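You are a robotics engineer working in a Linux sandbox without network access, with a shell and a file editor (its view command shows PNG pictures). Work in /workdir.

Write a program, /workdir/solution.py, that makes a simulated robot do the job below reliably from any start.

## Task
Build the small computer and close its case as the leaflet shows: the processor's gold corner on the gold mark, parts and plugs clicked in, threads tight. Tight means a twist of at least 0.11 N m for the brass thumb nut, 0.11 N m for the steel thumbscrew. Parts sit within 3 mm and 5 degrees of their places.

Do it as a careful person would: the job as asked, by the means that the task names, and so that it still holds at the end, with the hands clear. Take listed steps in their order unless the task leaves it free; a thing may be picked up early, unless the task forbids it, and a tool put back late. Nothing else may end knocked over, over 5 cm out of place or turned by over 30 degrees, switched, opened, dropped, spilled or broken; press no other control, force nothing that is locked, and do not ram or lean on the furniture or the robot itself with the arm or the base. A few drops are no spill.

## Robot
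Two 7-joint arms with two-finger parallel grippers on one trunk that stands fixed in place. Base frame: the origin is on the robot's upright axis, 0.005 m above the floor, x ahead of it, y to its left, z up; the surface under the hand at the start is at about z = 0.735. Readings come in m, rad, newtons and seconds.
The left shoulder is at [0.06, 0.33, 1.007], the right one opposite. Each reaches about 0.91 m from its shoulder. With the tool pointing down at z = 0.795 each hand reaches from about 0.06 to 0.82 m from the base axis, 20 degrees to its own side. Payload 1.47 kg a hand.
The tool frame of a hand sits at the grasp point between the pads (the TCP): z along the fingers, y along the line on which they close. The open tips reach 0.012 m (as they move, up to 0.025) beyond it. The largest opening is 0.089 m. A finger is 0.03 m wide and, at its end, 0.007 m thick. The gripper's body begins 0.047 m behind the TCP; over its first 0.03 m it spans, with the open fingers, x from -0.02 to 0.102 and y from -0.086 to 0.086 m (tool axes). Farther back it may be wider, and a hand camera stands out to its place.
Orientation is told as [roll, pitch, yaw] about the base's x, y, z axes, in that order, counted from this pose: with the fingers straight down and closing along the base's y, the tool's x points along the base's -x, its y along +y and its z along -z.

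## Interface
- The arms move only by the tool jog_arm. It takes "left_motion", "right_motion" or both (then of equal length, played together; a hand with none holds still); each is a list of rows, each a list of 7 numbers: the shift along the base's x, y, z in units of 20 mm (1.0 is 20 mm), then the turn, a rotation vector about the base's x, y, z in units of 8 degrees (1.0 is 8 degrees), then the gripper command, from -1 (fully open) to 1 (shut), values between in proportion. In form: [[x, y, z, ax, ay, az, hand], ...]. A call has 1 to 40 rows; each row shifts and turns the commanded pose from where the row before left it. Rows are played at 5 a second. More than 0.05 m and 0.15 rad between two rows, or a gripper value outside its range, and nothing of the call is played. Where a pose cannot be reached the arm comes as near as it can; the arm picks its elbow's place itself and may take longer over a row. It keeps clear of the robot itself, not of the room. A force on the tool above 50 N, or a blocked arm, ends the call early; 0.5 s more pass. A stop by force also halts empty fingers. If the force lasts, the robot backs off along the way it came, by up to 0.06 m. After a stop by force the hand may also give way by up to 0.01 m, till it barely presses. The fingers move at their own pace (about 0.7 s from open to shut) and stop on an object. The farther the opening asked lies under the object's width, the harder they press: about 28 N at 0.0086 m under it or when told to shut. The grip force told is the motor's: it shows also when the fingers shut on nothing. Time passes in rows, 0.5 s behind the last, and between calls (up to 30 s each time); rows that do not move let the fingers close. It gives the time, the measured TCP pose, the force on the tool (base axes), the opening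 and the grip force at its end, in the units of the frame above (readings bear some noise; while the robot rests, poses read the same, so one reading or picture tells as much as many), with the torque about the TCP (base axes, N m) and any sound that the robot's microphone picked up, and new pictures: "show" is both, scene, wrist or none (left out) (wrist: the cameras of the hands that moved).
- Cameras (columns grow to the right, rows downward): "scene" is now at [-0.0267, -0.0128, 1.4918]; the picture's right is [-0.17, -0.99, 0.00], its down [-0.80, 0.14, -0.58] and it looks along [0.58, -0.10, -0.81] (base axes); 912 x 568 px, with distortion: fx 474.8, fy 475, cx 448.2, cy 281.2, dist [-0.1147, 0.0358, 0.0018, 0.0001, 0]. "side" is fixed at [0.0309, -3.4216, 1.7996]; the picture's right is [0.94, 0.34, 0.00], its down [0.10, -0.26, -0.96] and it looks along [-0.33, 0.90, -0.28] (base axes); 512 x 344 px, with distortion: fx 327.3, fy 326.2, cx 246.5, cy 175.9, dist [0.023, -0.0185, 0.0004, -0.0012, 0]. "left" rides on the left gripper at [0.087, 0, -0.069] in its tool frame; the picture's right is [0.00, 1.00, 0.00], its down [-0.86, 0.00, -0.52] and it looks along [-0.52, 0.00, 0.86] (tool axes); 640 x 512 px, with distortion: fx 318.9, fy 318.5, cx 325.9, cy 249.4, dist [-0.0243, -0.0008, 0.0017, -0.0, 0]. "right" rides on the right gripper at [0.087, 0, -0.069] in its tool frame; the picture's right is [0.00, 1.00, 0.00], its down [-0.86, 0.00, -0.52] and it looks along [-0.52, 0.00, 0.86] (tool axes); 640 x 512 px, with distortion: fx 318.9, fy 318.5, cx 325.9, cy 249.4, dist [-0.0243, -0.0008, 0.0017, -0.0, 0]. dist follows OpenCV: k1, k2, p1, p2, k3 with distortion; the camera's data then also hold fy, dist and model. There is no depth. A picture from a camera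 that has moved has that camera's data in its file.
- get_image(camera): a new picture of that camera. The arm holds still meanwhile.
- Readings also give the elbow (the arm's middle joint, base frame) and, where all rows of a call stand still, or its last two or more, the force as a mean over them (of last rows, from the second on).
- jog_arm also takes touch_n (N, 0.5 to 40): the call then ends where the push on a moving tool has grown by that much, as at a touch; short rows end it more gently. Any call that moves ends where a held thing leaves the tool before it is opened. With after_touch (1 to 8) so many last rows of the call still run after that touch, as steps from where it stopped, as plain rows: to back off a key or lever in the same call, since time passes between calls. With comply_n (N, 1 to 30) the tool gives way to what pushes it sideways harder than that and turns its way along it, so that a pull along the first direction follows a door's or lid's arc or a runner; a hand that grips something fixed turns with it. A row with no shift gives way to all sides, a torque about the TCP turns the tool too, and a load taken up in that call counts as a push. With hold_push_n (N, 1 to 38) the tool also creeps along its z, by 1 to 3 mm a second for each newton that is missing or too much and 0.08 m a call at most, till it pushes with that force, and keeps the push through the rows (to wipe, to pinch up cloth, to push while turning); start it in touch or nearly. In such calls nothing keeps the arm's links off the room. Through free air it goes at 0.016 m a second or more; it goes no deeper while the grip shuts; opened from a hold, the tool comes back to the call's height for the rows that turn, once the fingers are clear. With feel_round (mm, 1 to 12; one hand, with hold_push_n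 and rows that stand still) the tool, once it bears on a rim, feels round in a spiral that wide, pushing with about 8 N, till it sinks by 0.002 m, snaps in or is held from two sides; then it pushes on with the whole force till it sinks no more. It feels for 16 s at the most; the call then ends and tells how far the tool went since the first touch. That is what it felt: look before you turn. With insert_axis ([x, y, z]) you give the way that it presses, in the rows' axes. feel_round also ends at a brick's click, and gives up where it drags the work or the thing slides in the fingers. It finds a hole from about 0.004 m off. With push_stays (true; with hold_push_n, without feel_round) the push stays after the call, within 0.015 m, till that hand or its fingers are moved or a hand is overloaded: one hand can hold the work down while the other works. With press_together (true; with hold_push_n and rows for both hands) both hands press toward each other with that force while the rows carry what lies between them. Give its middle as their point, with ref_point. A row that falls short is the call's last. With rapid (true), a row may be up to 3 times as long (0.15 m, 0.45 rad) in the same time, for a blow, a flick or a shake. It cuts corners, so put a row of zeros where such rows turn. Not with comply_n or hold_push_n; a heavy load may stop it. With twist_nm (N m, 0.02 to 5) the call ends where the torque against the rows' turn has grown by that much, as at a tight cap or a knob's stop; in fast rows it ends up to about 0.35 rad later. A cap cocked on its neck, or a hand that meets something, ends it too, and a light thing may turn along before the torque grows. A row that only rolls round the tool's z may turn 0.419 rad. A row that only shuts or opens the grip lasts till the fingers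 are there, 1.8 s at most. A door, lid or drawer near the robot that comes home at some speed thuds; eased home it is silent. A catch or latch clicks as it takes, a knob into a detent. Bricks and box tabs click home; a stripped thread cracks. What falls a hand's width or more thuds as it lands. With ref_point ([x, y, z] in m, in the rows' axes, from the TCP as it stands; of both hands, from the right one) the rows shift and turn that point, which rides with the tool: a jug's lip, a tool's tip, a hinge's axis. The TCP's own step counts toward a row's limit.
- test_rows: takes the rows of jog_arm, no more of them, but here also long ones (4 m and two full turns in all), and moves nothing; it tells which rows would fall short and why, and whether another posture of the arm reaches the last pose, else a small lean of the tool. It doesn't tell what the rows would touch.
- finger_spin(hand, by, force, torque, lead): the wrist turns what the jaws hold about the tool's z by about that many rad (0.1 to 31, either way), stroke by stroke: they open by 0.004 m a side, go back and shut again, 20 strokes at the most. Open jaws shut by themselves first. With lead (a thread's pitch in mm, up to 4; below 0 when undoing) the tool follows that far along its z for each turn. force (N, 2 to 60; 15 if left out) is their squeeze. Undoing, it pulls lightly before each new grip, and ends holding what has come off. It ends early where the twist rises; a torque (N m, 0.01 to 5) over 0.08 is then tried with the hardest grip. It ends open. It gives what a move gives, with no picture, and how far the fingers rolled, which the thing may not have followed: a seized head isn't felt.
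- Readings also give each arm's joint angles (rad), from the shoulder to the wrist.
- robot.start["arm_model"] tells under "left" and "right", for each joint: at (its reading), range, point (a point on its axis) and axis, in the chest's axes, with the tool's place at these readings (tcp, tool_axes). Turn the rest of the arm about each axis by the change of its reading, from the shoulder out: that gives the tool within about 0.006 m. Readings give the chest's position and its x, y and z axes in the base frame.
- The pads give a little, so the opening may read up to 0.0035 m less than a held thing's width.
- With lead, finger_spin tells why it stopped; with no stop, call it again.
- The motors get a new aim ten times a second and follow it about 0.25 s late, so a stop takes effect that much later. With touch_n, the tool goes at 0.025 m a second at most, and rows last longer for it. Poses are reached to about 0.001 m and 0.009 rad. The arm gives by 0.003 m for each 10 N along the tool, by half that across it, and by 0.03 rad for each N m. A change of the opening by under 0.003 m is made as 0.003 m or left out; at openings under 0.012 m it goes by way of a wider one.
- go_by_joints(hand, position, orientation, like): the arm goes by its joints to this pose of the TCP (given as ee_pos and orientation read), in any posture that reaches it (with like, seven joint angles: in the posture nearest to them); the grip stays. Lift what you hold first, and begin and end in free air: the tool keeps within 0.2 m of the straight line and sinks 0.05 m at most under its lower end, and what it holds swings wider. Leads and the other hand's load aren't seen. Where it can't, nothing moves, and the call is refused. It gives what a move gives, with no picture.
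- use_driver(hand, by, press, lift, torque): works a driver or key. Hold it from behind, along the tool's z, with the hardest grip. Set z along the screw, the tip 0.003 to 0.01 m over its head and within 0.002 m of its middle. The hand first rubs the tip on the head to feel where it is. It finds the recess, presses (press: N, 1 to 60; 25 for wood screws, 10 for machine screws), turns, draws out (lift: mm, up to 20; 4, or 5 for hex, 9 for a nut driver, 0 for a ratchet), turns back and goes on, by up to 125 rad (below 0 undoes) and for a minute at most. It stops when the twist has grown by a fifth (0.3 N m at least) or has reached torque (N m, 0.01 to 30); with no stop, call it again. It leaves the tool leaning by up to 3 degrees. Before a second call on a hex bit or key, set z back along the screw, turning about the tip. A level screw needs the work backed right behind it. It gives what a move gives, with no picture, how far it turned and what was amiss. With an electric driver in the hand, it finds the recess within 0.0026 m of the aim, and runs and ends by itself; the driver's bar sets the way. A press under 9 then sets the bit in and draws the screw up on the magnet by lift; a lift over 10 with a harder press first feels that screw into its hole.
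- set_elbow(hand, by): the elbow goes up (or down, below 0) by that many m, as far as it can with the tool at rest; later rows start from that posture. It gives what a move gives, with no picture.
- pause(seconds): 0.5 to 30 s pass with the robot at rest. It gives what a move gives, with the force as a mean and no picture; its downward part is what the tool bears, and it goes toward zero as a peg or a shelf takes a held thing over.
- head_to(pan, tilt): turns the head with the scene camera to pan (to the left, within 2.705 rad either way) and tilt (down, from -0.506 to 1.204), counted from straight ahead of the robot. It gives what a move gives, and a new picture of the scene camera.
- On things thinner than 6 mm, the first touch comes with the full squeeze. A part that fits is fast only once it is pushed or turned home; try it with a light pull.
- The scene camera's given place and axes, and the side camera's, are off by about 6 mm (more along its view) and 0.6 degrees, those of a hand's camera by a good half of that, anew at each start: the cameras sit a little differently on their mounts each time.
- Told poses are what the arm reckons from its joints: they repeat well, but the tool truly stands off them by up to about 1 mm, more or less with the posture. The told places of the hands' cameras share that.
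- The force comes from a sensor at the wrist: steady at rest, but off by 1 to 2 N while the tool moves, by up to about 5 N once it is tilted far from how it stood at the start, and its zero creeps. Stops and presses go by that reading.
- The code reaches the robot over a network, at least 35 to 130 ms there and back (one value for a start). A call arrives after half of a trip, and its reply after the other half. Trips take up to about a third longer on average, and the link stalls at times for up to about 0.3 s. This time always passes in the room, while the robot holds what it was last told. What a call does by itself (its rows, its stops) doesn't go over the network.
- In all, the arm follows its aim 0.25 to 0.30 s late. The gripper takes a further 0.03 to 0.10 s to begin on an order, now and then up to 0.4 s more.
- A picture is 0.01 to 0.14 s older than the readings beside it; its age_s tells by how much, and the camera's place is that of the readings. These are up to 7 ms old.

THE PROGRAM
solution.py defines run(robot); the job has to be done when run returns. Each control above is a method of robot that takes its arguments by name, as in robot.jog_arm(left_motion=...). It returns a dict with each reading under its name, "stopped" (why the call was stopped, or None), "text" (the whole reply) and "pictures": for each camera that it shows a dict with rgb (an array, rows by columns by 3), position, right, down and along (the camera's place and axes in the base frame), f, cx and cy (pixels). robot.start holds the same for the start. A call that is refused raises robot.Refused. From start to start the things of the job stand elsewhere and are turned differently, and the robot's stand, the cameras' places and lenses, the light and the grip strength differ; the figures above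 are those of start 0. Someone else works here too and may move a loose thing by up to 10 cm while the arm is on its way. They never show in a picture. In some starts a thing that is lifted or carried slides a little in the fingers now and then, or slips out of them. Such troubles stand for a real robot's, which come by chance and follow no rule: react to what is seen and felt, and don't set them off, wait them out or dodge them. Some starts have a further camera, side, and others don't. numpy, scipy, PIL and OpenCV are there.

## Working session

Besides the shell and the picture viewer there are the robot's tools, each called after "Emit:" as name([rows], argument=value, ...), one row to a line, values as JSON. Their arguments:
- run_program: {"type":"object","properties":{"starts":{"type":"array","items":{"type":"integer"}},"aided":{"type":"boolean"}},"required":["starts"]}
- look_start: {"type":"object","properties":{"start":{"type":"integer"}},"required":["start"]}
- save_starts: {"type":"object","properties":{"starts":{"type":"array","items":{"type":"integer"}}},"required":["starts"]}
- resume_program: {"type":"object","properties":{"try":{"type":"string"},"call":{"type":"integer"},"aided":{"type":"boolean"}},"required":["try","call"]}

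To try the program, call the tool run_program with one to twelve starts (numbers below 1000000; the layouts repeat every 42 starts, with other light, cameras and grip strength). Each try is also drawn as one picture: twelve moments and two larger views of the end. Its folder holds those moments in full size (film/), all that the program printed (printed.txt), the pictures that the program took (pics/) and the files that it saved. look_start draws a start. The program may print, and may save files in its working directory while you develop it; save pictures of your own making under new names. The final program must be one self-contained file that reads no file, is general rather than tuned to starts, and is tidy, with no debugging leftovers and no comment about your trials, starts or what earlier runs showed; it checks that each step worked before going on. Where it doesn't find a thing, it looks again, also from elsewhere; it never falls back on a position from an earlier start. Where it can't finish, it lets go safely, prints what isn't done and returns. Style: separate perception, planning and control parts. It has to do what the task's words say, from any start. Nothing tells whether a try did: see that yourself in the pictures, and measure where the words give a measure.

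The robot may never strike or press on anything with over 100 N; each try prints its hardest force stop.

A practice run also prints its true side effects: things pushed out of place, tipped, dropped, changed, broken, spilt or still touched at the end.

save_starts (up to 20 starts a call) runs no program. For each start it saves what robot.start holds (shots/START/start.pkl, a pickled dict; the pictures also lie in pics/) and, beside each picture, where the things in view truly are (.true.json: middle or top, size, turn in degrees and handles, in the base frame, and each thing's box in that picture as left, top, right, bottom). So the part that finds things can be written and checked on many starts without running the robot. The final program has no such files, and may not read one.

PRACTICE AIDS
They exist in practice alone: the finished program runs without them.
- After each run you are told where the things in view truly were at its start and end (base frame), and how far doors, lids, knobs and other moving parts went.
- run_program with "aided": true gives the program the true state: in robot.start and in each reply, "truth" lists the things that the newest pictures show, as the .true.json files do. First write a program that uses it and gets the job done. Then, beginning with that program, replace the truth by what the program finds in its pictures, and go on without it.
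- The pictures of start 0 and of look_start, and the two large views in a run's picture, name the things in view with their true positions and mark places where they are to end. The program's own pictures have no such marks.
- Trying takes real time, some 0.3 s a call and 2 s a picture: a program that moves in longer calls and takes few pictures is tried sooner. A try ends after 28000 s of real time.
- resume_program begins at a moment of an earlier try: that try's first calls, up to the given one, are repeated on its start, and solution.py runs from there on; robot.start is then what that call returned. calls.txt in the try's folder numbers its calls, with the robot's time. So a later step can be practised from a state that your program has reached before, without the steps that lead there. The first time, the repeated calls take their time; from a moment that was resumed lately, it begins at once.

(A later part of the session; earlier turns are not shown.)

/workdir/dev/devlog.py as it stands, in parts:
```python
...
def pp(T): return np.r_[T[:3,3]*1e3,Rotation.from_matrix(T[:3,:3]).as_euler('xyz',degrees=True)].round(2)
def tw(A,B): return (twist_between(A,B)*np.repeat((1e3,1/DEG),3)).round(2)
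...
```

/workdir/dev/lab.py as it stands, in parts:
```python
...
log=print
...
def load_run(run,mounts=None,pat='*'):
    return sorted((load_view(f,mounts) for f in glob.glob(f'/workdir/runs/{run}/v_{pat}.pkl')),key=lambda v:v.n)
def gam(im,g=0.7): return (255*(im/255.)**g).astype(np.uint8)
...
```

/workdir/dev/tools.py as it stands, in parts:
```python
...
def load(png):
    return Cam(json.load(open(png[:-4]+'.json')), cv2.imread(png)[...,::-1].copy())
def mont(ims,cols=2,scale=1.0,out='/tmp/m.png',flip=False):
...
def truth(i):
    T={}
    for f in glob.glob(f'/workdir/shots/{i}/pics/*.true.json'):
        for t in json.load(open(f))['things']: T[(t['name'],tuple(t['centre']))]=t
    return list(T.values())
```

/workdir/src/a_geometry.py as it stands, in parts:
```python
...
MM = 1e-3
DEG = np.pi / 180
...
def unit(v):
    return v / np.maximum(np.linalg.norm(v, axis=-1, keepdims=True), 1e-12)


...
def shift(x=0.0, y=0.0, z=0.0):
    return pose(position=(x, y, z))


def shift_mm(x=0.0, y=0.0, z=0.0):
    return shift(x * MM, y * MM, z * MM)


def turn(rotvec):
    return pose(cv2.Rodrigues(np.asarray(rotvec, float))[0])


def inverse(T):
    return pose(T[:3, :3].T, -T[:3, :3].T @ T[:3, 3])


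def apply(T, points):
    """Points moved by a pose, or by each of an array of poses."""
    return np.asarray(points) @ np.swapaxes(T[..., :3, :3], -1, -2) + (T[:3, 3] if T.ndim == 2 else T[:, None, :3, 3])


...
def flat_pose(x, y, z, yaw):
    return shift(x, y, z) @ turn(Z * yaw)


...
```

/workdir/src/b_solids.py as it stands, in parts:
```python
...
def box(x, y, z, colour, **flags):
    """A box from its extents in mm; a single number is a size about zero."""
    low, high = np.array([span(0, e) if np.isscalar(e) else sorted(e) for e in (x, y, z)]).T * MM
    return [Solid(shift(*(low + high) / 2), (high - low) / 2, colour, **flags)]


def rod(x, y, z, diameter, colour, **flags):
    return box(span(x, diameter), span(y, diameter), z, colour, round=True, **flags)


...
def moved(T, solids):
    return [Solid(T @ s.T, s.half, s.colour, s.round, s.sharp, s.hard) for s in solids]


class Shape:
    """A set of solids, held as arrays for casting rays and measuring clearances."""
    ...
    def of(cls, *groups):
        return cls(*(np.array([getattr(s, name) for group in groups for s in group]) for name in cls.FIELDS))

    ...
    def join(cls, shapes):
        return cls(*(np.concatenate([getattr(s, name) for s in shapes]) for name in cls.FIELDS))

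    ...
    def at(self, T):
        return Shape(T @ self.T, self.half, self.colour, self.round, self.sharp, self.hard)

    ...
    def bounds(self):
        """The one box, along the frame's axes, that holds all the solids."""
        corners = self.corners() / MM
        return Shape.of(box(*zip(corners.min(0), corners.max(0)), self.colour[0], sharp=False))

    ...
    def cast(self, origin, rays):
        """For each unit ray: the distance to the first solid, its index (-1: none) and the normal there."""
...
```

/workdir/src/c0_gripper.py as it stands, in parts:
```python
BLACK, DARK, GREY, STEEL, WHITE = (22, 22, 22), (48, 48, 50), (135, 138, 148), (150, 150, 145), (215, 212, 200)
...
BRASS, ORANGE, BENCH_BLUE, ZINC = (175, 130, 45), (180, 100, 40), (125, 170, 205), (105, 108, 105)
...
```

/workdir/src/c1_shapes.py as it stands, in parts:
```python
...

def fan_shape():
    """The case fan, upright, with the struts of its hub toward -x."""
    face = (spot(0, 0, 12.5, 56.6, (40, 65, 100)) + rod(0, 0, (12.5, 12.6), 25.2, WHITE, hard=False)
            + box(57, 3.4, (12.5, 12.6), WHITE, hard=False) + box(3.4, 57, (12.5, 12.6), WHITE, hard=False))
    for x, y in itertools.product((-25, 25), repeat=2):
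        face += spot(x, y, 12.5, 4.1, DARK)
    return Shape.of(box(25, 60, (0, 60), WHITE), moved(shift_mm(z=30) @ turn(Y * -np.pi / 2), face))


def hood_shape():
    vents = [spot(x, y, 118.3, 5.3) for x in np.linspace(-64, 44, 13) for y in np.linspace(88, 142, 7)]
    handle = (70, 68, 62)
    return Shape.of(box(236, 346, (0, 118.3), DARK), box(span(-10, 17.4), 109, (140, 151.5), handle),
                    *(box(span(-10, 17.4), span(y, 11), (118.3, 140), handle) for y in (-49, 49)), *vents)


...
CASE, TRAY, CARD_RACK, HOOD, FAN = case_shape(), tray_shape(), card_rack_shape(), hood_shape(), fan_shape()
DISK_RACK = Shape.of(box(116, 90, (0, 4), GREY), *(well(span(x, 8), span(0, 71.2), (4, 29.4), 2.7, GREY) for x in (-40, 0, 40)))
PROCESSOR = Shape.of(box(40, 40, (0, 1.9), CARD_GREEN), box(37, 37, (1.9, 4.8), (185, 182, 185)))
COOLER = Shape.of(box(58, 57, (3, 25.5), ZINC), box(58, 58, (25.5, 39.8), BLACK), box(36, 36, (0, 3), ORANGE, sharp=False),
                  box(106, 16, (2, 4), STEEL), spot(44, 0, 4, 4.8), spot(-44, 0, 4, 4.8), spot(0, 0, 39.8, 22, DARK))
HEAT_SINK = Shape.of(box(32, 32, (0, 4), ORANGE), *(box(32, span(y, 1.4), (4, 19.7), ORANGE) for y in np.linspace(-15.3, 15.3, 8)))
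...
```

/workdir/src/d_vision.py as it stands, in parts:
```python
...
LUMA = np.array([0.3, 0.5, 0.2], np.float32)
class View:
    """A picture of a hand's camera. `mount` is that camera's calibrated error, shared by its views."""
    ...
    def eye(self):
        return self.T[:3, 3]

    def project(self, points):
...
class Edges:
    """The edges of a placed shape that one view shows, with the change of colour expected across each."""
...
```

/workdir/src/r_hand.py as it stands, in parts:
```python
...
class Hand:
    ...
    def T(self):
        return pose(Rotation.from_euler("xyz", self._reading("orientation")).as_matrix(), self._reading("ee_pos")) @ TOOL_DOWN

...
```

Emit:
run_program(starts=[1,3,4,6,7,8,10,11], aided=true)

```text
start 1: the program ran to its end; ended at 93 s after 49 calls; force stops 0; side effects: none; picture: runs/008_start1/film.png
truly, at the start (base frame, m): black case hood middle [0.362, -0.483, 0.817], turned -97.0 degrees; square processor middle [0.362, 0.039, 0.76], turned -100.0 degrees; low fan cooler middle [0.479, 0.223, 0.761], turned -108.0 degrees; blue memory module middle [0.672, 0.253, 0.763], turned -110.0 degrees; blue memory module middle [0.659, 0.218, 0.763], turned -110.0 degrees; green network card middle [0.644, 0.171, 0.784], turned -110.0 degrees; red sound card middle [0.628, 0.128, 0.784], turned -110.0 degrees; solid-state disk middle [0.479, 0.342, 0.796], turned -122.0 degrees; solid-state disk middle [0.445, 0.363, 0.796], turned -122.0 degrees; solid-state disk middle [0.411, 0.384, 0.796], turned -122.0 degrees; clock cell middle [0.353, -0.017, 0.755], turned -100.0 degrees; brass thumb nut middle [0.312, 0.008, 0.748], turned 4.0 degrees; brass thumb nut middle [0.372, -0.085, 0.748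], turned 171.0 degrees; orange heat sink middle [0.45, 0.125, 0.751], turned -173.0 degrees; white case fan middle [0.372, 0.143, 0.754], turned -31.0 degrees; black power plug middle [0.549, -0.259, 0.793], turned 80.0 degrees
truly, at the end (base frame, m): black case hood middle [0.362, -0.483, 0.817], turned -97.0 degrees; square processor middle [0.362, 0.039, 0.76], turned -100.0 degrees; low fan cooler middle [0.479, 0.223, 0.761], turned -108.0 degrees; green network card middle [0.644, 0.171, 0.784], turned -110.0 degrees; red sound card middle [0.628, 0.128, 0.784], turned -110.0 degrees; solid-state disk middle [0.479, 0.342, 0.796], turned -122.0 degrees; solid-state disk middle [0.445, 0.363, 0.796], turned -122.0 degrees; solid-state disk middle [0.411, 0.384, 0.796], turned -122.0 degrees; clock cell middle [0.353, -0.017, 0.755], turned -100.0 degrees; brass thumb nut middle [0.312, 0.008, 0.748], turned 4.0 degrees; brass thumb nut middle [0.372, -0.085, 0.748], turned 171.0 degrees; orange heat sink middle [0.45, 0.125, 0.751], turned -173.0 degrees; white case fan middle [0.372, 0.143, 0.754], turned -31.0 degrees; black power plug middle [0.549, -0.259, 0.793], turned 80.0 degrees; red data plug middle [0.499, -0.251, 0.791], turned 134.0 degrees; steel thumbscrew middle [0.284, -0.112, 0.75], turned 162.0 degrees

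start 3: the program ran to its end; ended at 74 s after 44 calls; force stops 0; side effects: none; picture: runs/008_start3/film.png
truly, at the start (base frame, m): black case hood middle [0.459, -0.449, 0.823], turned 87.0 degrees; square processor middle [0.3, 0.134, 0.766], turned -84.0 degrees; low fan cooler middle [0.316, 0.317, 0.767], turned 107.0 degrees; blue memory module middle [0.56, 0.517, 0.769], turned -81.0 degrees; blue memory module middle [0.566, 0.479, 0.769], turned -81.0 degrees; green network card middle [0.575, 0.431, 0.79], turned -81.0 degrees; red sound card middle [0.582, 0.386, 0.79], turned -81.0 degrees; solid-state disk middle [0.437, 0.47, 0.802], turned -105.0 degrees; solid-state disk middle [0.398, 0.481, 0.802], turned -105.0 degrees; solid-state disk middle [0.36, 0.491, 0.802], turned -105.0 degrees; clock cell middle [0.306, 0.077, 0.761], turned -84.0 degrees; brass thumb nut middle [0.299, 0.189, 0.754], turned -51.0 degrees; brass thumb nut middle [0.434, -0.202, 0.754], turned 119.0 degrees; orange heat sink middle [0.337, 0.24, 0.757], turned -83.0 degrees; white case fan middle [0.595, 0.276, 0.76], turned 12.0 degrees; black power plug middle [0.56, -0.103, 0.799], turned 96.0 degrees
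truly, at the end (base frame, m): black case hood middle [0.459, -0.449, 0.823], turned 87.0 degrees; square processor middle [0.3, 0.134, 0.766], turned -84.0 degrees; low fan cooler middle [0.316, 0.317, 0.767], turned 107.0 degrees; blue memory module middle [0.566, 0.479, 0.769], turned -81.0 degrees; red sound card middle [0.582, 0.386, 0.79], turned -81.0 degrees; solid-state disk middle [0.437, 0.47, 0.802], turned -105.0 degrees; solid-state disk middle [0.398, 0.481, 0.802], turned -105.0 degrees; solid-state disk middle [0.36, 0.491, 0.802], turned -105.0 degrees; clock cell middle [0.306, 0.077, 0.761], turned -84.0 degrees; brass thumb nut middle [0.299, 0.189, 0.754], turned -51.0 degrees; brass thumb nut middle [0.434, -0.202, 0.754], turned 119.0 degrees; orange heat sink middle [0.337, 0.24, 0.757], turned -83.0 degrees; white case fan middle [0.595, 0.276, 0.76], turned 12.0 degrees; black power plug middle [0.56, -0.103, 0.799], turned 96.0 degrees; red data plug middle [0.509, -0.109, 0.797], turned 150.0 degrees; steel thumbscrew middle [0.364, -0.204, 0.756], turned -172.0 degrees

start 4: the program ran to its end; ended at 68 s after 44 calls; force stops 0; side effects: none; picture: runs/008_start4/film.png
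truly, at the start (base frame, m): black case hood middle [0.637, -0.426, 0.822], turned 81.0 degrees; square processor middle [0.363, 0.107, 0.765], turned -74.0 degrees; low fan cooler middle [0.443, 0.553, 0.766], turned -34.0 degrees; blue memory module middle [0.598, 0.405, 0.768], turned -74.0 degrees; blue memory module middle [0.609, 0.369, 0.768], turned -74.0 degrees; green network card middle [0.624, 0.322, 0.789], turned -74.0 degrees; red sound card middle [0.636, 0.278, 0.789], turned -74.0 degrees; solid-state disk middle [0.457, 0.417, 0.801], turned -46.0 degrees; solid-state disk middle [0.428, 0.39, 0.801], turned -46.0 degrees; solid-state disk middle [0.399, 0.362, 0.801], turned -46.0 degrees; clock cell middle [0.379, 0.052, 0.76], turned -74.0 degrees; brass thumb nut middle [0.405, -0.135, 0.754], turned 9.0 degrees; brass thumb nut middle [0.46, -0.185, 0.753], turned 108.0 degrees; orange heat sink middle [0.405, 0.239, 0.756], turned -22.0 degrees; white case fan middle [0.739, 0.071, 0.759], turned 99.0 degrees; black power plug middle [0.66, -0.105, 0.798], turned 104.0 degrees
truly, at the end (base frame, m): black case hood middle [0.637, -0.426, 0.822], turned 81.0 degrees; square processor middle [0.363, 0.107, 0.765], turned -74.0 degrees; low fan cooler middle [0.443, 0.553, 0.766], turned -34.0 degrees; green network card middle [0.624, 0.322, 0.789], turned -74.0 degrees; red sound card middle [0.636, 0.278, 0.789], turned -74.0 degrees; solid-state disk middle [0.457, 0.417, 0.801], turned -46.0 degrees; solid-state disk middle [0.428, 0.39, 0.801], turned -46.0 degrees; solid-state disk middle [0.399, 0.362, 0.801], turned -46.0 degrees; clock cell middle [0.379, 0.052, 0.76], turned -74.0 degrees; brass thumb nut middle [0.405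, -0.135, 0.754], turned 9.0 degrees; brass thumb nut middle [0.46, -0.185, 0.753], turned 108.0 degrees; orange heat sink middle [0.405, 0.239, 0.756], turned -22.0 degrees; white case fan middle [0.739, 0.071, 0.759], turned 99.0 degrees; black power plug middle [0.66, -0.105, 0.798], turned 104.0 degrees; red data plug middle [0.611, -0.118, 0.796], turned 158.0 degrees; steel thumbscrew middle [0.518, -0.205, 0.755], turned -99.0 degrees

start 6: the program ran to its end; ended at 74 s after 46 calls; force stops 0; side effects: none; picture: runs/008_start6/film.png
truly, at the start (base frame, m): black case hood middle [0.479, -0.437, 0.815], turned 151.0 degrees; square processor middle [0.367, 0.122, 0.757], turned -98.0 degrees; low fan cooler middle [0.396, 0.243, 0.759], turned 35.0 degrees; blue memory module middle [0.679, 0.404, 0.761], turned -99.0 degrees; blue memory module middle [0.673, 0.366, 0.761], turned -99.0 degrees; green network card middle [0.667, 0.318, 0.782], turned -99.0 degrees; red sound card middle [0.66, 0.272, 0.782], turned -99.0 degrees; solid-state disk middle [0.529, 0.408, 0.794], turned -82.0 degrees; solid-state disk middle [0.489, 0.402, 0.794], turned -82.0 degrees; solid-state disk middle [0.45, 0.396, 0.794], turned -82.0 degrees; clock cell middle [0.359, 0.065, 0.752], turned -98.0 degrees; brass thumb nut middle [0.258, -0.316, 0.746], turned 155.0 degrees; brass thumb nut middle [0.318, 0.071, 0.747], turned -88.0 degrees; orange heat sink middle [0.619, 0.191, 0.749], turned -111.0 degrees; white case fan middle [0.725, 0.167, 0.751], turned -87.0 degrees; black power plug middle [0.539, -0.193, 0.79], turned 79.0 degrees
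truly, at the end (base frame, m): black case hood middle [0.479, -0.437, 0.815], turned 151.0 degrees; square processor middle [0.367, 0.122, 0.757], turned -98.0 degrees; low fan cooler middle [0.396, 0.243, 0.759], turned 35.0 degrees; blue memory module middle [0.679, 0.404, 0.761], turned -99.0 degrees; blue memory module middle [0.673, 0.366, 0.761], turned -99.0 degrees; green network card middle [0.667, 0.318, 0.782], turned -99.0 degrees; red sound card middle [0.66, 0.272, 0.782], turned -99.0 degrees; solid-state disk middle [0.529, 0.408, 0.794], turned -82.0 degrees; solid-state disk middle [0.489, 0.402, 0.794], turned -82.0 degrees; solid-state disk middle [0.45, 0.396, 0.794], turned -82.0 degrees; clock cell middle [0.359, 0.065, 0.752], turned -98.0 degrees; brass thumb nut middle [0.258, -0.316, 0.746], turned 155.0 degrees; brass thumb nut middle [0.318, 0.071, 0.747], turned -88.0 degrees; orange heat sink middle [0.619, 0.191, 0.749], turned -111.0 degrees; white case fan middle [0.725, 0.167, 0.751], turned -87.0 degrees; black power plug middle [0.539, -0.193, 0.79], turned 79.0 degrees

start 7: the program ran to its end; ended at 69 s after 42 calls; force stops 0; side effects: none; picture: runs/008_start7/film.png
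truly, at the start (base frame, m): black case hood middle [0.507, -0.434, 0.823], turned -84.0 degrees; square processor middle [0.356, 0.095, 0.765], turned -81.0 degrees; low fan cooler middle [0.403, 0.239, 0.767], turned -103.0 degrees; blue memory module middle [0.574, 0.436, 0.769], turned -82.0 degrees; blue memory module middle [0.579, 0.398, 0.769], turned -82.0 degrees; green network card middle [0.588, 0.35, 0.79], turned -82.0 degrees; red sound card middle [0.594, 0.305, 0.79], turned -82.0 degrees; solid-state disk middle [0.45, 0.386, 0.802], turned -115.0 degrees; solid-state disk middle [0.414, 0.403, 0.802], turned -115.0 degrees; solid-state disk middle [0.377, 0.42, 0.802], turned -115.0 degrees; clock cell middle [0.366, 0.038, 0.76], turned -81.0 degrees; brass thumb nut middle [0.394, -0.229, 0.754], turned 83.0 degrees; brass thumb nut middle [0.306, 0.159, 0.754], turned -78.0 degrees; orange heat sink middle [0.545, 0.235, 0.757], turned -110.0 degrees; white case fan middle [0.274, 0.305, 0.759], turned 80.0 degrees; black power plug middle [0.617, -0.157, 0.798], turned 98.0 degrees
truly, at the end (base frame, m): black case hood middle [0.507, -0.434, 0.823], turned -84.0 degrees; square processor middle [0.356, 0.095, 0.765], turned -81.0 degrees; low fan cooler middle [0.403, 0.239, 0.767], turned -103.0 degrees; blue memory module middle [0.574, 0.436, 0.769], turned -82.0 degrees; blue memory module middle [0.579, 0.398, 0.769], turned -82.0 degrees; green network card middle [0.588, 0.35, 0.79], turned -82.0 degrees; red sound card middle [0.594, 0.305, 0.79], turned -82.0 degrees; solid-state disk middle [0.45, 0.386, 0.802], turned -115.0 degrees; solid-state disk middle [0.414, 0.403, 0.802], turned -115.0 degrees; solid-state disk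 middle [0.377, 0.42, 0.802], turned -115.0 degrees; clock cell middle [0.366, 0.038, 0.76], turned -81.0 degrees; orange heat sink middle [0.545, 0.235, 0.757], turned -110.0 degrees; white case fan middle [0.274, 0.305, 0.759], turned 80.0 degrees; black power plug middle [0.617, -0.157, 0.798], turned 98.0 degrees; red data plug middle [0.566, -0.164, 0.797], turned 151.0 degrees; steel thumbscrew middle [0.69, -0.271, 0.755], turned 54.0 degrees

start 8: the program ran to its end; ended at 65 s after 42 calls; force stops 0; side effects: none; picture: runs/008_start8/film.png
truly, at the start (base frame, m): black case hood middle [0.606, -0.389, 0.816], turned 175.0 degrees; square processor middle [0.489, 0.135, 0.759], turned -104.0 degrees; low fan cooler middle [0.611, 0.315, 0.76], turned -106.0 degrees; blue memory module middle [0.814, 0.431, 0.762], turned -100.0 degrees; blue memory module middle [0.807, 0.393, 0.762], turned -100.0 degrees; green network card middle [0.801, 0.345, 0.783], turned -100.0 degrees; red sound card middle [0.793, 0.299, 0.783], turned -100.0 degrees; solid-state disk middle [0.653, 0.469, 0.795], turned -80.0 degrees; solid-state disk middle [0.614, 0.462, 0.795], turned -80.0 degrees; solid-state disk middle [0.574, 0.455, 0.795], turned -80.0 degrees; clock cell middle [0.475, 0.08, 0.754], turned -104.0 degrees; brass thumb nut middle [0.514, 0.366, 0.747], turned -54.0 degrees; brass thumb nut middle [0.48, -0.034, 0.747], turned -8.0 degrees; orange heat sink middle [0.51, 0.281, 0.75], turned -34.0 degrees; white case fan middle [0.578, 0.241, 0.753], turned -8.0 degrees; black power plug middle [0.658, -0.164, 0.792], turned 76.0 degrees
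truly, at the end (base frame, m): black case hood middle [0.606, -0.389, 0.816], turned 175.0 degrees; square processor middle [0.489, 0.135, 0.759], turned -104.0 degrees; low fan cooler middle [0.611, 0.315, 0.76], turned -106.0 degrees; blue memory module middle [0.814, 0.431, 0.762], turned -100.0 degrees; blue memory module middle [0.807, 0.393, 0.762], turned -100.0 degrees; green network card middle [0.801, 0.345, 0.783], turned -100.0 degrees; red sound card middle [0.793, 0.299, 0.783], turned -100.0 degrees; solid-state disk middle [0.653, 0.469, 0.795], turned -80.0 degrees; solid-state disk middle [0.614, 0.462, 0.795], turned -80.0 degrees; solid-state disk middle [0.574, 0.455, 0.795], turned -80.0 degrees; clock cell middle [0.475, 0.08, 0.754], turned -104.0 degrees; brass thumb nut middle [0.514, 0.366, 0.747], turned -54.0 degrees; brass thumb nut middle [0.48, -0.034, 0.747], turned -8.0 degrees; orange heat sink middle [0.51, 0.281, 0.75], turned -34.0 degrees; white case fan middle [0.578, 0.241, 0.753], turned -8.0 degrees; black power plug middle [0.658, -0.164, 0.792], turned 76.0 degrees

start 10: the program ran to its end; ended at 68 s after 43 calls; force stops 0; side effects: none; picture: runs/008_start10/film.png
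truly, at the start (base frame, m): black case hood middle [0.651, -0.392, 0.824], turned 180.0 degrees; square processor middle [0.358, 0.055, 0.766], turned -78.0 degrees; low fan cooler middle [0.322, 0.228, 0.768], turned 114.0 degrees; blue memory module middle [0.532, 0.454, 0.77], turned -59.0 degrees; blue memory module middle [0.551, 0.421, 0.77], turned -59.0 degrees; green network card middle [0.578, 0.38, 0.791], turned -59.0 degrees; red sound card middle [0.602, 0.341, 0.791], turned -59.0 degrees; solid-state disk middle [0.367, 0.359, 0.803], turned -87.0 degrees; solid-state disk middle [0.327, 0.357, 0.803], turned -87.0 degrees; solid-state disk middle [0.287, 0.355, 0.803], turned -87.0 degrees; clock cell middle [0.37, -0.001, 0.762], turned -78.0 degrees; brass thumb nut middle [0.412, -0.013, 0.755], turned -167.0 degrees; brass thumb nut middle [0.452, -0.184, 0.755], turned -17.0 degrees; orange heat sink middle [0.421, 0.17, 0.758], turned -146.0 degrees; white case fan middle [0.602, 0.22, 0.76], turned 113.0 degrees; black power plug middle [0.641, -0.154, 0.799], turned 102.0 degrees
truly, at the end (base frame, m): black case hood middle [0.651, -0.392, 0.824], turned 180.0 degrees; square processor middle [0.358, 0.055, 0.766], turned -78.0 degrees; low fan cooler middle [0.322, 0.228, 0.768], turned 114.0 degrees; blue memory module middle [0.532, 0.454, 0.77], turned -59.0 degrees; blue memory module middle [0.551, 0.421, 0.77], turned -59.0 degrees; green network card middle [0.578, 0.38, 0.791], turned -59.0 degrees; red sound card middle [0.602, 0.341, 0.791], turned -59.0 degrees; solid-state disk middle [0.367, 0.359, 0.803], turned -87.0 degrees; solid-state disk middle [0.327, 0.357, 0.803], turned -87.0 degrees; solid-state disk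 middle [0.287, 0.355, 0.803], turned -87.0 degrees; clock cell middle [0.37, -0.001, 0.762], turned -78.0 degrees; brass thumb nut middle [0.412, -0.013, 0.755], turned -167.0 degrees; brass thumb nut middle [0.452, -0.184, 0.755], turned -17.0 degrees; orange heat sink middle [0.421, 0.17, 0.758], turned -146.0 degrees; white case fan middle [0.602, 0.22, 0.76], turned 113.0 degrees; black power plug middle [0.641, -0.154, 0.799], turned 102.0 degrees

start 11: the program ran to its end; ended at 70 s after 42 calls; force stops 0; side effects: none; picture: runs/008_start11/film.png
truly, at the start (base frame, m): black case hood middle [0.567, -0.422, 0.814], turned -122.0 degrees; square processor middle [0.41, 0.166, 0.757], turned -95.0 degrees; low fan cooler middle [0.495, 0.335, 0.758], turned -78.0 degrees; blue memory module middle [0.676, 0.476, 0.76], turned -89.0 degrees; blue memory module middle [0.676, 0.438, 0.76], turned -89.0 degrees; green network card middle [0.679, 0.389, 0.781], turned -89.0 degrees; red sound card middle [0.679, 0.343, 0.781], turned -89.0 degrees; solid-state disk middle [0.539, 0.476, 0.793], turned -92.0 degrees; solid-state disk middle [0.499, 0.477, 0.793], turned -92.0 degrees; solid-state disk middle [0.459, 0.479, 0.793], turned -92.0 degrees; clock cell middle [0.405, 0.109, 0.752], turned -95.0 degrees; brass thumb nut middle [0.331, -0.1, 0.745], turned -8.0 degrees; brass thumb nut middle [0.374, -0.152, 0.745], turned -89.0 degrees; orange heat sink middle [0.475, 0.249, 0.748], turned -87.0 degrees; white case fan middle [0.659, 0.241, 0.751], turned -124.0 degrees; black power plug middle [0.594, -0.151, 0.79], turned 82.0 degrees
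truly, at the end (base frame, m): black case hood middle [0.567, -0.422, 0.814], turned -122.0 degrees; square processor middle [0.41, 0.166, 0.757], turned -95.0 degrees; low fan cooler middle [0.495, 0.335, 0.758], turned -78.0 degrees; blue memory module middle [0.676, 0.476, 0.76], turned -89.0 degrees; blue memory module middle [0.676, 0.438, 0.76], turned -89.0 degrees; green network card middle [0.679, 0.389, 0.781], turned -89.0 degrees; red sound card middle [0.679, 0.343, 0.781], turned -89.0 degrees; solid-state disk middle [0.539, 0.476, 0.793], turned -92.0 degrees; solid-state disk middle [0.499, 0.477, 0.793], turned -92.0 degrees; solid-state disk middle [0.459, 0.479, 0.793], turned -92.0 degrees; clock cell middle [0.405, 0.109, 0.752], turned -95.0 degrees; brass thumb nut middle [0.331, -0.1, 0.745], turned -8.0 degrees; brass thumb nut middle [0.374, -0.152, 0.745], turned -89.0 degrees; orange heat sink middle [0.475, 0.249, 0.748], turned -87.0 degrees; white case fan middle [0.659, 0.241, 0.751], turned -124.0 degrees; black power plug middle [0.594, -0.151, 0.79], turned 82.0 degrees
```

```bash
cd /workdir && python3 - <<'E'
exec(open('dev/lab.py').read())
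ims=[]
for i in (1,3,4,6,7,10):
    V=[v for v in load_run(f'008_start{i}') if v.tag=='survey']
    ims+=[v.rgb[:330,:,::-1] for v in (V[0],)]
mont(ims,3,1.0)
E
```

```text
(no output)
```

View /tmp/m.png

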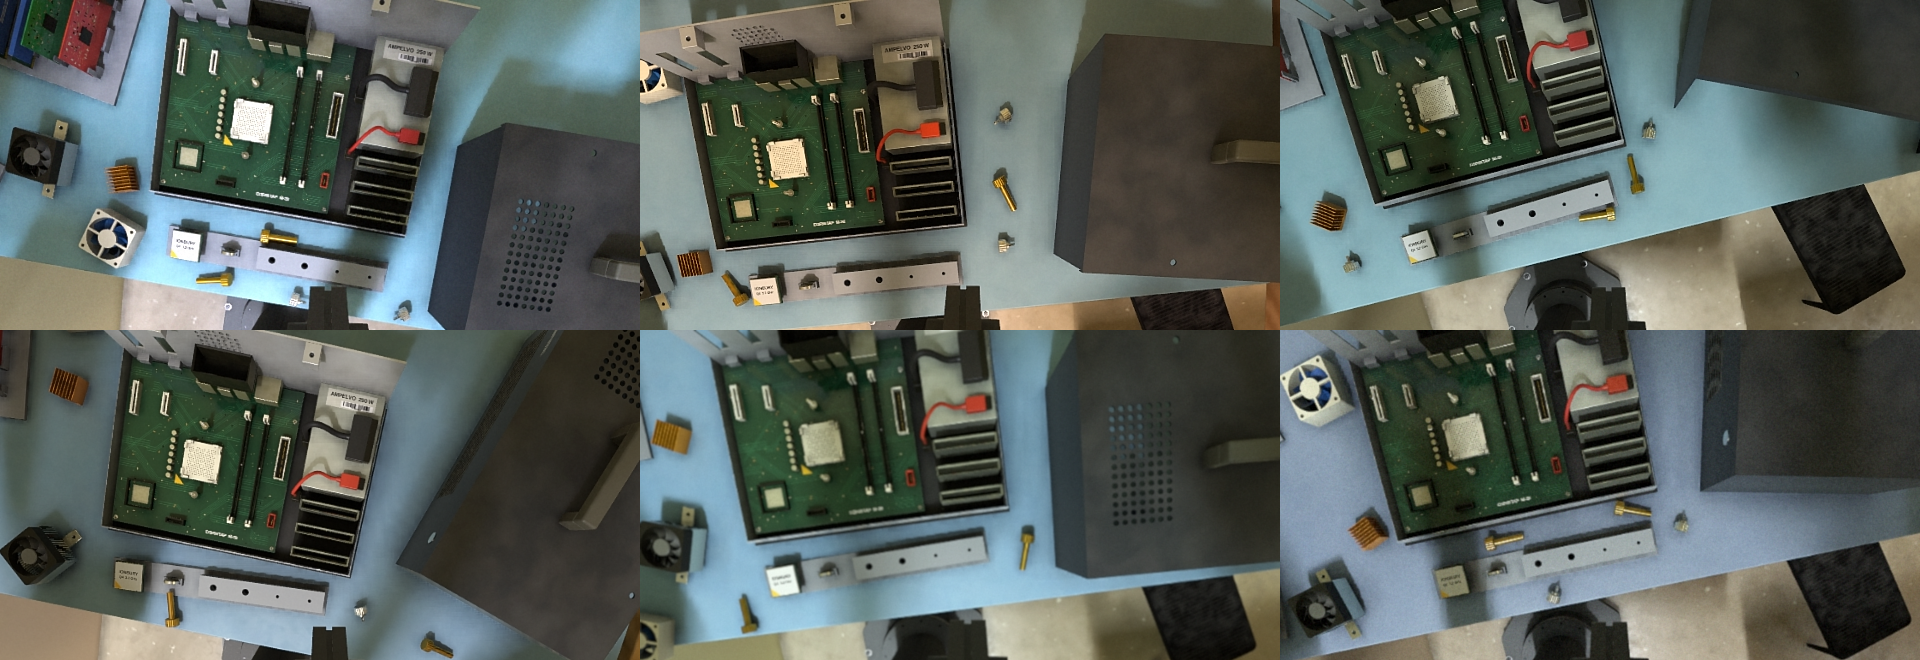

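```bash
cd /workdir && python3 - <<'E'
s=open('src/c1_shapes.py').read()
a=s.index('def fan_shape'); b=s.index('def hood_shape')
s=s[:a]+'''def fan_shape():
    """The case fan, upright, with the struts of its hub toward +x."""
    face = spot(0, 0, 12.5, 56.6, (40, 65, 100)) + rod(0, 0, (12.5, 12.6), 25.2, WHITE, hard=False)
    for x, y in itertools.product((-25, 25), repeat=2):
        face += spot(x, y, 12.5, 4.1, DARK)
    struts = box(57, 3.4, (12.5, 12.6), WHITE, hard=False) + box(3.4, 57, (12.5, 12.6), WHITE, hard=False)
    return Shape.of(box(25, 60, (0, 60), WHITE), moved(shift_mm(z=30) @ turn(Y * np.pi / 2), face + struts),
                    moved(shift_mm(z=30) @ turn(Y * -np.pi / 2), face))


'''+s[b:]
s=s.replace("box(106, 16, (2, 4), STEEL), spot(44, 0, 4, 4.8), spot(-44, 0, 4, 4.8)","box(106, 16, (1.5, 3.2), STEEL), spot(44, 0, 3.2, 5), spot(-44, 0, 3.2, 5)")
s=s.replace("DISK_RACK = ","BENCH = Shape.of(box((0, 710), (-1216, 0), (-30, 0), BENCH_BLUE))\nFLOOR = Shape.of(box(9000, 9000, (-20, 0), (150, 140, 115), sharp=False))\nDISK_RACK = ")
open('src/c1_shapes.py','w').write(s)
E
cat > src/e_detect.py <<'E'
def likeness(rgb, colour):
    """How well pixels agree with a colour (0 to 1), allowing for shade and a colour cast."""
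    apart = np.log((np.asarray(rgb, np.float32) + 15) / (np.asarray(colour, np.float32) + 15))
    shade = apart @ LUMA
    return np.exp(-np.sum((apart - shade[..., None]) ** 2, -1) / (0.12 + 0.5 * np.var(np.log(np.add(colour, 15)), -1))
                  - ((shade + 0.15) / 0.75) ** 2)


class Overhead:
    """Several views merged on level planes, as if seen from straight above."""

    def __init__(self, views, hiding):
        self.views = []
        for view in views:
            clear = np.full(view.rgb.shape[:2], 255, np.uint8)
            for corners in Shape.join([view.blinds, *hiding]).corners().reshape(-1, 8, 3):
                if np.mean(apply(inverse(view.T), corners)[:, 2]) > 0.012:
                    cv2.fillConvexPoly(clear, cv2.convexHull(view.project(corners).astype(np.int32)), 0)
            rgba = cv2.undistort(np.dstack([view.rgb, clear]), view.K, view.dist)
            inside = cv2.distanceTransform(np.pad(rgba[1:-1, 1:-1, 3] // 255, 1), cv2.DIST_L1, 3)
            rows, columns = np.indices(clear.shape)
            rays = unit(np.dstack([columns, rows, np.ones(clear.shape)]) @ (view.T[:3, :3] @ np.linalg.inv(view.K)).T)
            rgba[..., 3] = 255 * np.clip((inside - 3) / 12, 0, 1) * np.minimum(rays[..., 2], 0) ** 10
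            self.views.append((rgba, view.K @ inverse(view.T)[:3]))

    def layer(self, corner, cell, size):
        """Colours and the measure of having been seen, on a level grid with x along the columns."""
        total, weights = np.zeros((size[1], size[0], 3), np.float32), np.full(size[::-1], 1e-3, np.float32)
        grid = np.array([[cell, 0, corner[0]], [0, cell, corner[1]], [0, 0, corner[2]], [0, 0, 1]])
        for rgba, camera in self.views:
            smooth = cv2.GaussianBlur(rgba, (0, 0), cell / (3 * MM))
            seen = cv2.warpPerspective(smooth, camera @ grid, size, flags=cv2.INTER_LINEAR | cv2.WARP_INVERSE_MAP)
            weight = seen[..., 3].astype(np.float32)
            total += cv2.multiply(cv2.cvtColor(seen, cv2.COLOR_RGBA2RGB), cv2.merge([weight] * 3), dtype=cv2.CV_32F)
            weights += weight
        return total / weights[..., None], cv2.erode((weights > 1).astype(np.uint8), np.ones((3, 3)))

    def spot(self, shape, level, low, high, yaws=(-180, 180), count=4):
        """The likeliest level poses of a shape that stands on a level, between two corners of an area."""
        centre = shape.bounds().centre[0] * (1, 1, 0)
        shape = shape.at(shift(*-centre))
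        radius = np.linalg.norm(shape.corners()[:, :2], axis=1).max()
        cell = float(np.clip(radius / 25, 1.5 * MM, 7 * MM))
        points, directions, colours = silhouette(shape, radius)
        heights = np.round(points[:, 2] / (1.5 * cell + 2 * MM)).astype(int)
        pad, size = int(radius / cell) + 2, np.ceil(np.subtract(high, low)[:2] / cell).astype(int)
        angles = np.arange(yaws[0] * DEG, yaws[1] * DEG, 2 * cell / radius)
        layers = {}
        for height in (h for h in np.unique(heights) if np.mean(heights == h) > 0.06):
            corner = (*(np.asarray(low)[:2] - pad * cell), level + points[heights == height, 2].mean())
            rgb, seen = self.layer(corner, cell, tuple(size + 2 * pad))
            layers[height] = edge_directions(rgb) * seen
            for colour in {c for c, h in zip(colours, heights) if h == height and c}:
                layers[height, colour] = ((likeness(rgb, colour) - 0.4) * seen).astype(np.float32)
        best, best_angle = np.full(size[::-1], -np.inf, np.float32), np.zeros(size[::-1], np.float32)
        for angle in angles:
            score = np.zeros(size[::-1], np.float32)
            places = np.round(apply(turn(Z * angle), points)[:, :2] / cell).astype(int) + pad
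            for (x, y), height, direction, colour in zip(places, heights, 2 * (directions + angle), colours):
                window = slice(y, y + size[1]), slice(x, x + size[0])
                if height in layers and colour:
                    score += layers[height, colour][window]
                elif height in layers:
                    for share, part in zip((np.cos(direction), np.sin(direction)), layers[height]):
                        cv2.scaleAdd(part[window], share, score, score)
            best_angle[score > best], best = angle, np.maximum(best, score)
        found = []
        for _ in range(count):
            x, y = cv2.minMaxLoc(best)[3]
            found.append(flat_pose(low[0] + x * cell, low[1] + y * cell, level, best_angle[y, x]) @ shift(*-centre))
            self.scores = getattr(self, "scores", [])[-20:] + [best[y, x] / len(points)]  #DEV
            cv2.circle(best, (x, y), int(min(radius, 0.03) / cell), -1e3, -1)
        return found, cell


def edge_directions(rgb):
    """Cosine and sine of twice the direction across the edge at each pixel, fading where edges are weak."""
    logs = np.log(rgb + 15)
    dx, dy = (cv2.Sobel(logs, cv2.CV_32F, *order, scale=1 / 8) for order in ((1, 0), (0, 1)))
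    xx, yy, xy = (cv2.GaussianBlur(product @ LUMA, (0, 0), 0.6) for product in (dx * dx, dy * dy, dx * dy))
    return np.stack([xx - yy, 2 * xy]) / (xx + yy + 0.04 ** 2)


def silhouette(shape, radius):
    """Points of a shape seen from above: on edges, with the direction across them, and on faces, with their colour."""
    sky = dict(rgb=np.zeros((400, 400, 3)), right=X, down=-Y, along=-Z, position=3 * Z, f=540 / radius, cx=200, cy=200)
    edges = Edges(View(sky, np.eye(4), None, FLOOR[:0]), shape, FLOOR.at(shift(z=-1)), 6)
    rays = unit(np.array([(x, y, -3) for x in np.linspace(-radius, radius, 15) for y in np.linspace(-radius, radius, 15)]))
    distance, index, _ = shape.cast(3 * Z, rays)
    random = np.random.default_rng(0)
    on_edge, on_face = random.permutation(len(edges.points))[:70], random.permutation(np.flatnonzero(index >= 0))[:30]
    return (np.vstack([edges.points[on_edge], 3 * Z + rays[on_face] * distance[on_face, None]]),
            np.r_[np.arctan2(edges.pull[on_edge, 1], edges.pull[on_edge, 0]), np.zeros(len(on_face))],
            [None] * len(on_edge) + [tuple(colour) for colour in shape.colour[index[on_face]]])
E
cat > /tmp/t1.py <<'E'
exec(open('/workdir/dev/lab.py').read())
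cv2.setNumThreads(1)
RUNS={int(r.split('start')[1]):os.path.basename(r) for r in sorted(glob.glob('runs/00[68]_*'))}
ims=[]
for i in sorted(RUNS):
    V=load_run(RUNS[i]); S=[v for v in V if v.tag=='survey']; tr=pickle.load(open(f'runs/{RUNS[i]}/truth.pkl','rb'))
    t=time.time(); O=Overhead(S,[]); t1=time.time()
    c,cell=O.spot(CASE,0.739,(0.35,-0.3),(0.8,0.3),(-30,30),2); sc=O.scores[-2:]; t2=time.time()
    b,cell=O.spot(BENCH,0.739,(0.35,-0.3),(0.9,0.3),(-25,25),2); t3=time.time()
    print(i,tw(tr['C'],c[0]),np.array(sc),pp(b[0])[[0,1,5]],np.array(O.scores[-2:]),np.diff([t,t1,t2,t3]))
    rgb,seen=O.layer((0.05,-0.8,tr['C'][2,3]),0.0025,(440,640)); im=gam(rgb[...,::-1],0.8).copy()
    cv2.polylines(im,[((apply(b[0],[[0,0,0],[.71,0,0],[.71,-1.216,0],[0,-1.216,0]])[:,:2]-(0.05,-0.8))/0.0025).astype(np.int32)],True,(0,0,255))
    ims.append(np.ascontiguousarray(im.transpose(1,0,2)[::-1,::-1]))
mont(ims,3,0.95)
E
python3 /tmp/t1.py
```

```text
0 [ 0.49  4.78  4.    0.    0.   -0.59] [0.37 0.27] [197.31 594.6    0.07] [0.42 0.41] [0.36 0.1  0.06]
1 [ 6.84  3.58 -2.    0.    0.   -0.74] [0.32 0.25] [388.15 550.21 -10.19] [0.4  0.37] [0.38 0.09 0.07]
2 [11.15  4.17 -4.    0.    0.   -0.48] [0.36 0.22] [197.31 566.6    0.07] [0.33 0.33] [0.28 0.09 0.07]
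3 [ 2.3   0.66 -8.    0.    0.   -1.33] [0.36 0.22] [197.31 671.6    0.07] [0.39 0.38] [0.41 0.1  0.06]
4 [ 2.98  2.82 -7.    0.    0.   -3.62] [0.32 0.23] [197.31 559.6    0.07] [0.27 0.27] [0.42 0.12 0.07]
5 [-2.57 -1.14  3.    0.    0.    0.11] [0.32 0.25] [197.31 608.6    0.07] [0.39 0.35] [0.34 0.11 0.06]
6 [ 8.49  1.72  0.    0.    0.   -2.74] [0.35 0.26] [401.34 617.89 -11.33] [0.46 0.37] [0.4  0.12 0.07]
7 [ 8.7   1.52 -8.    0.    0.   -0.48] [0.34 0.25] [197.31 622.6    0.07] [0.34 0.31] [0.39 0.14 0.06]
8 [ 5.59  5.02 -1.    0.    0.   -0.59] [0.3  0.24] [567.45 658.33 -14.75] [0.36 0.34] [0.39 0.11 0.07]
9 [-5.72 -1.77  9.    0.    0.   -1.48] [0.34 0.25] [197.31 615.6    0.07] [0.42 0.4 ] [0.28 0.08 0.06]
10 [-0.81  4.47 -9.    0.    0.    0.38] [0.34 0.22] [196.29 519.36  11.46] [0.36 0.34] [0.39 0.11 0.07]
11 [ 3.9  -4.02  1.    0.    0.   -1.89] [0.34 0.3 ] [404.05 645.07  -7.91] [0.39 0.32] [0.4  0.1  0.06]
```

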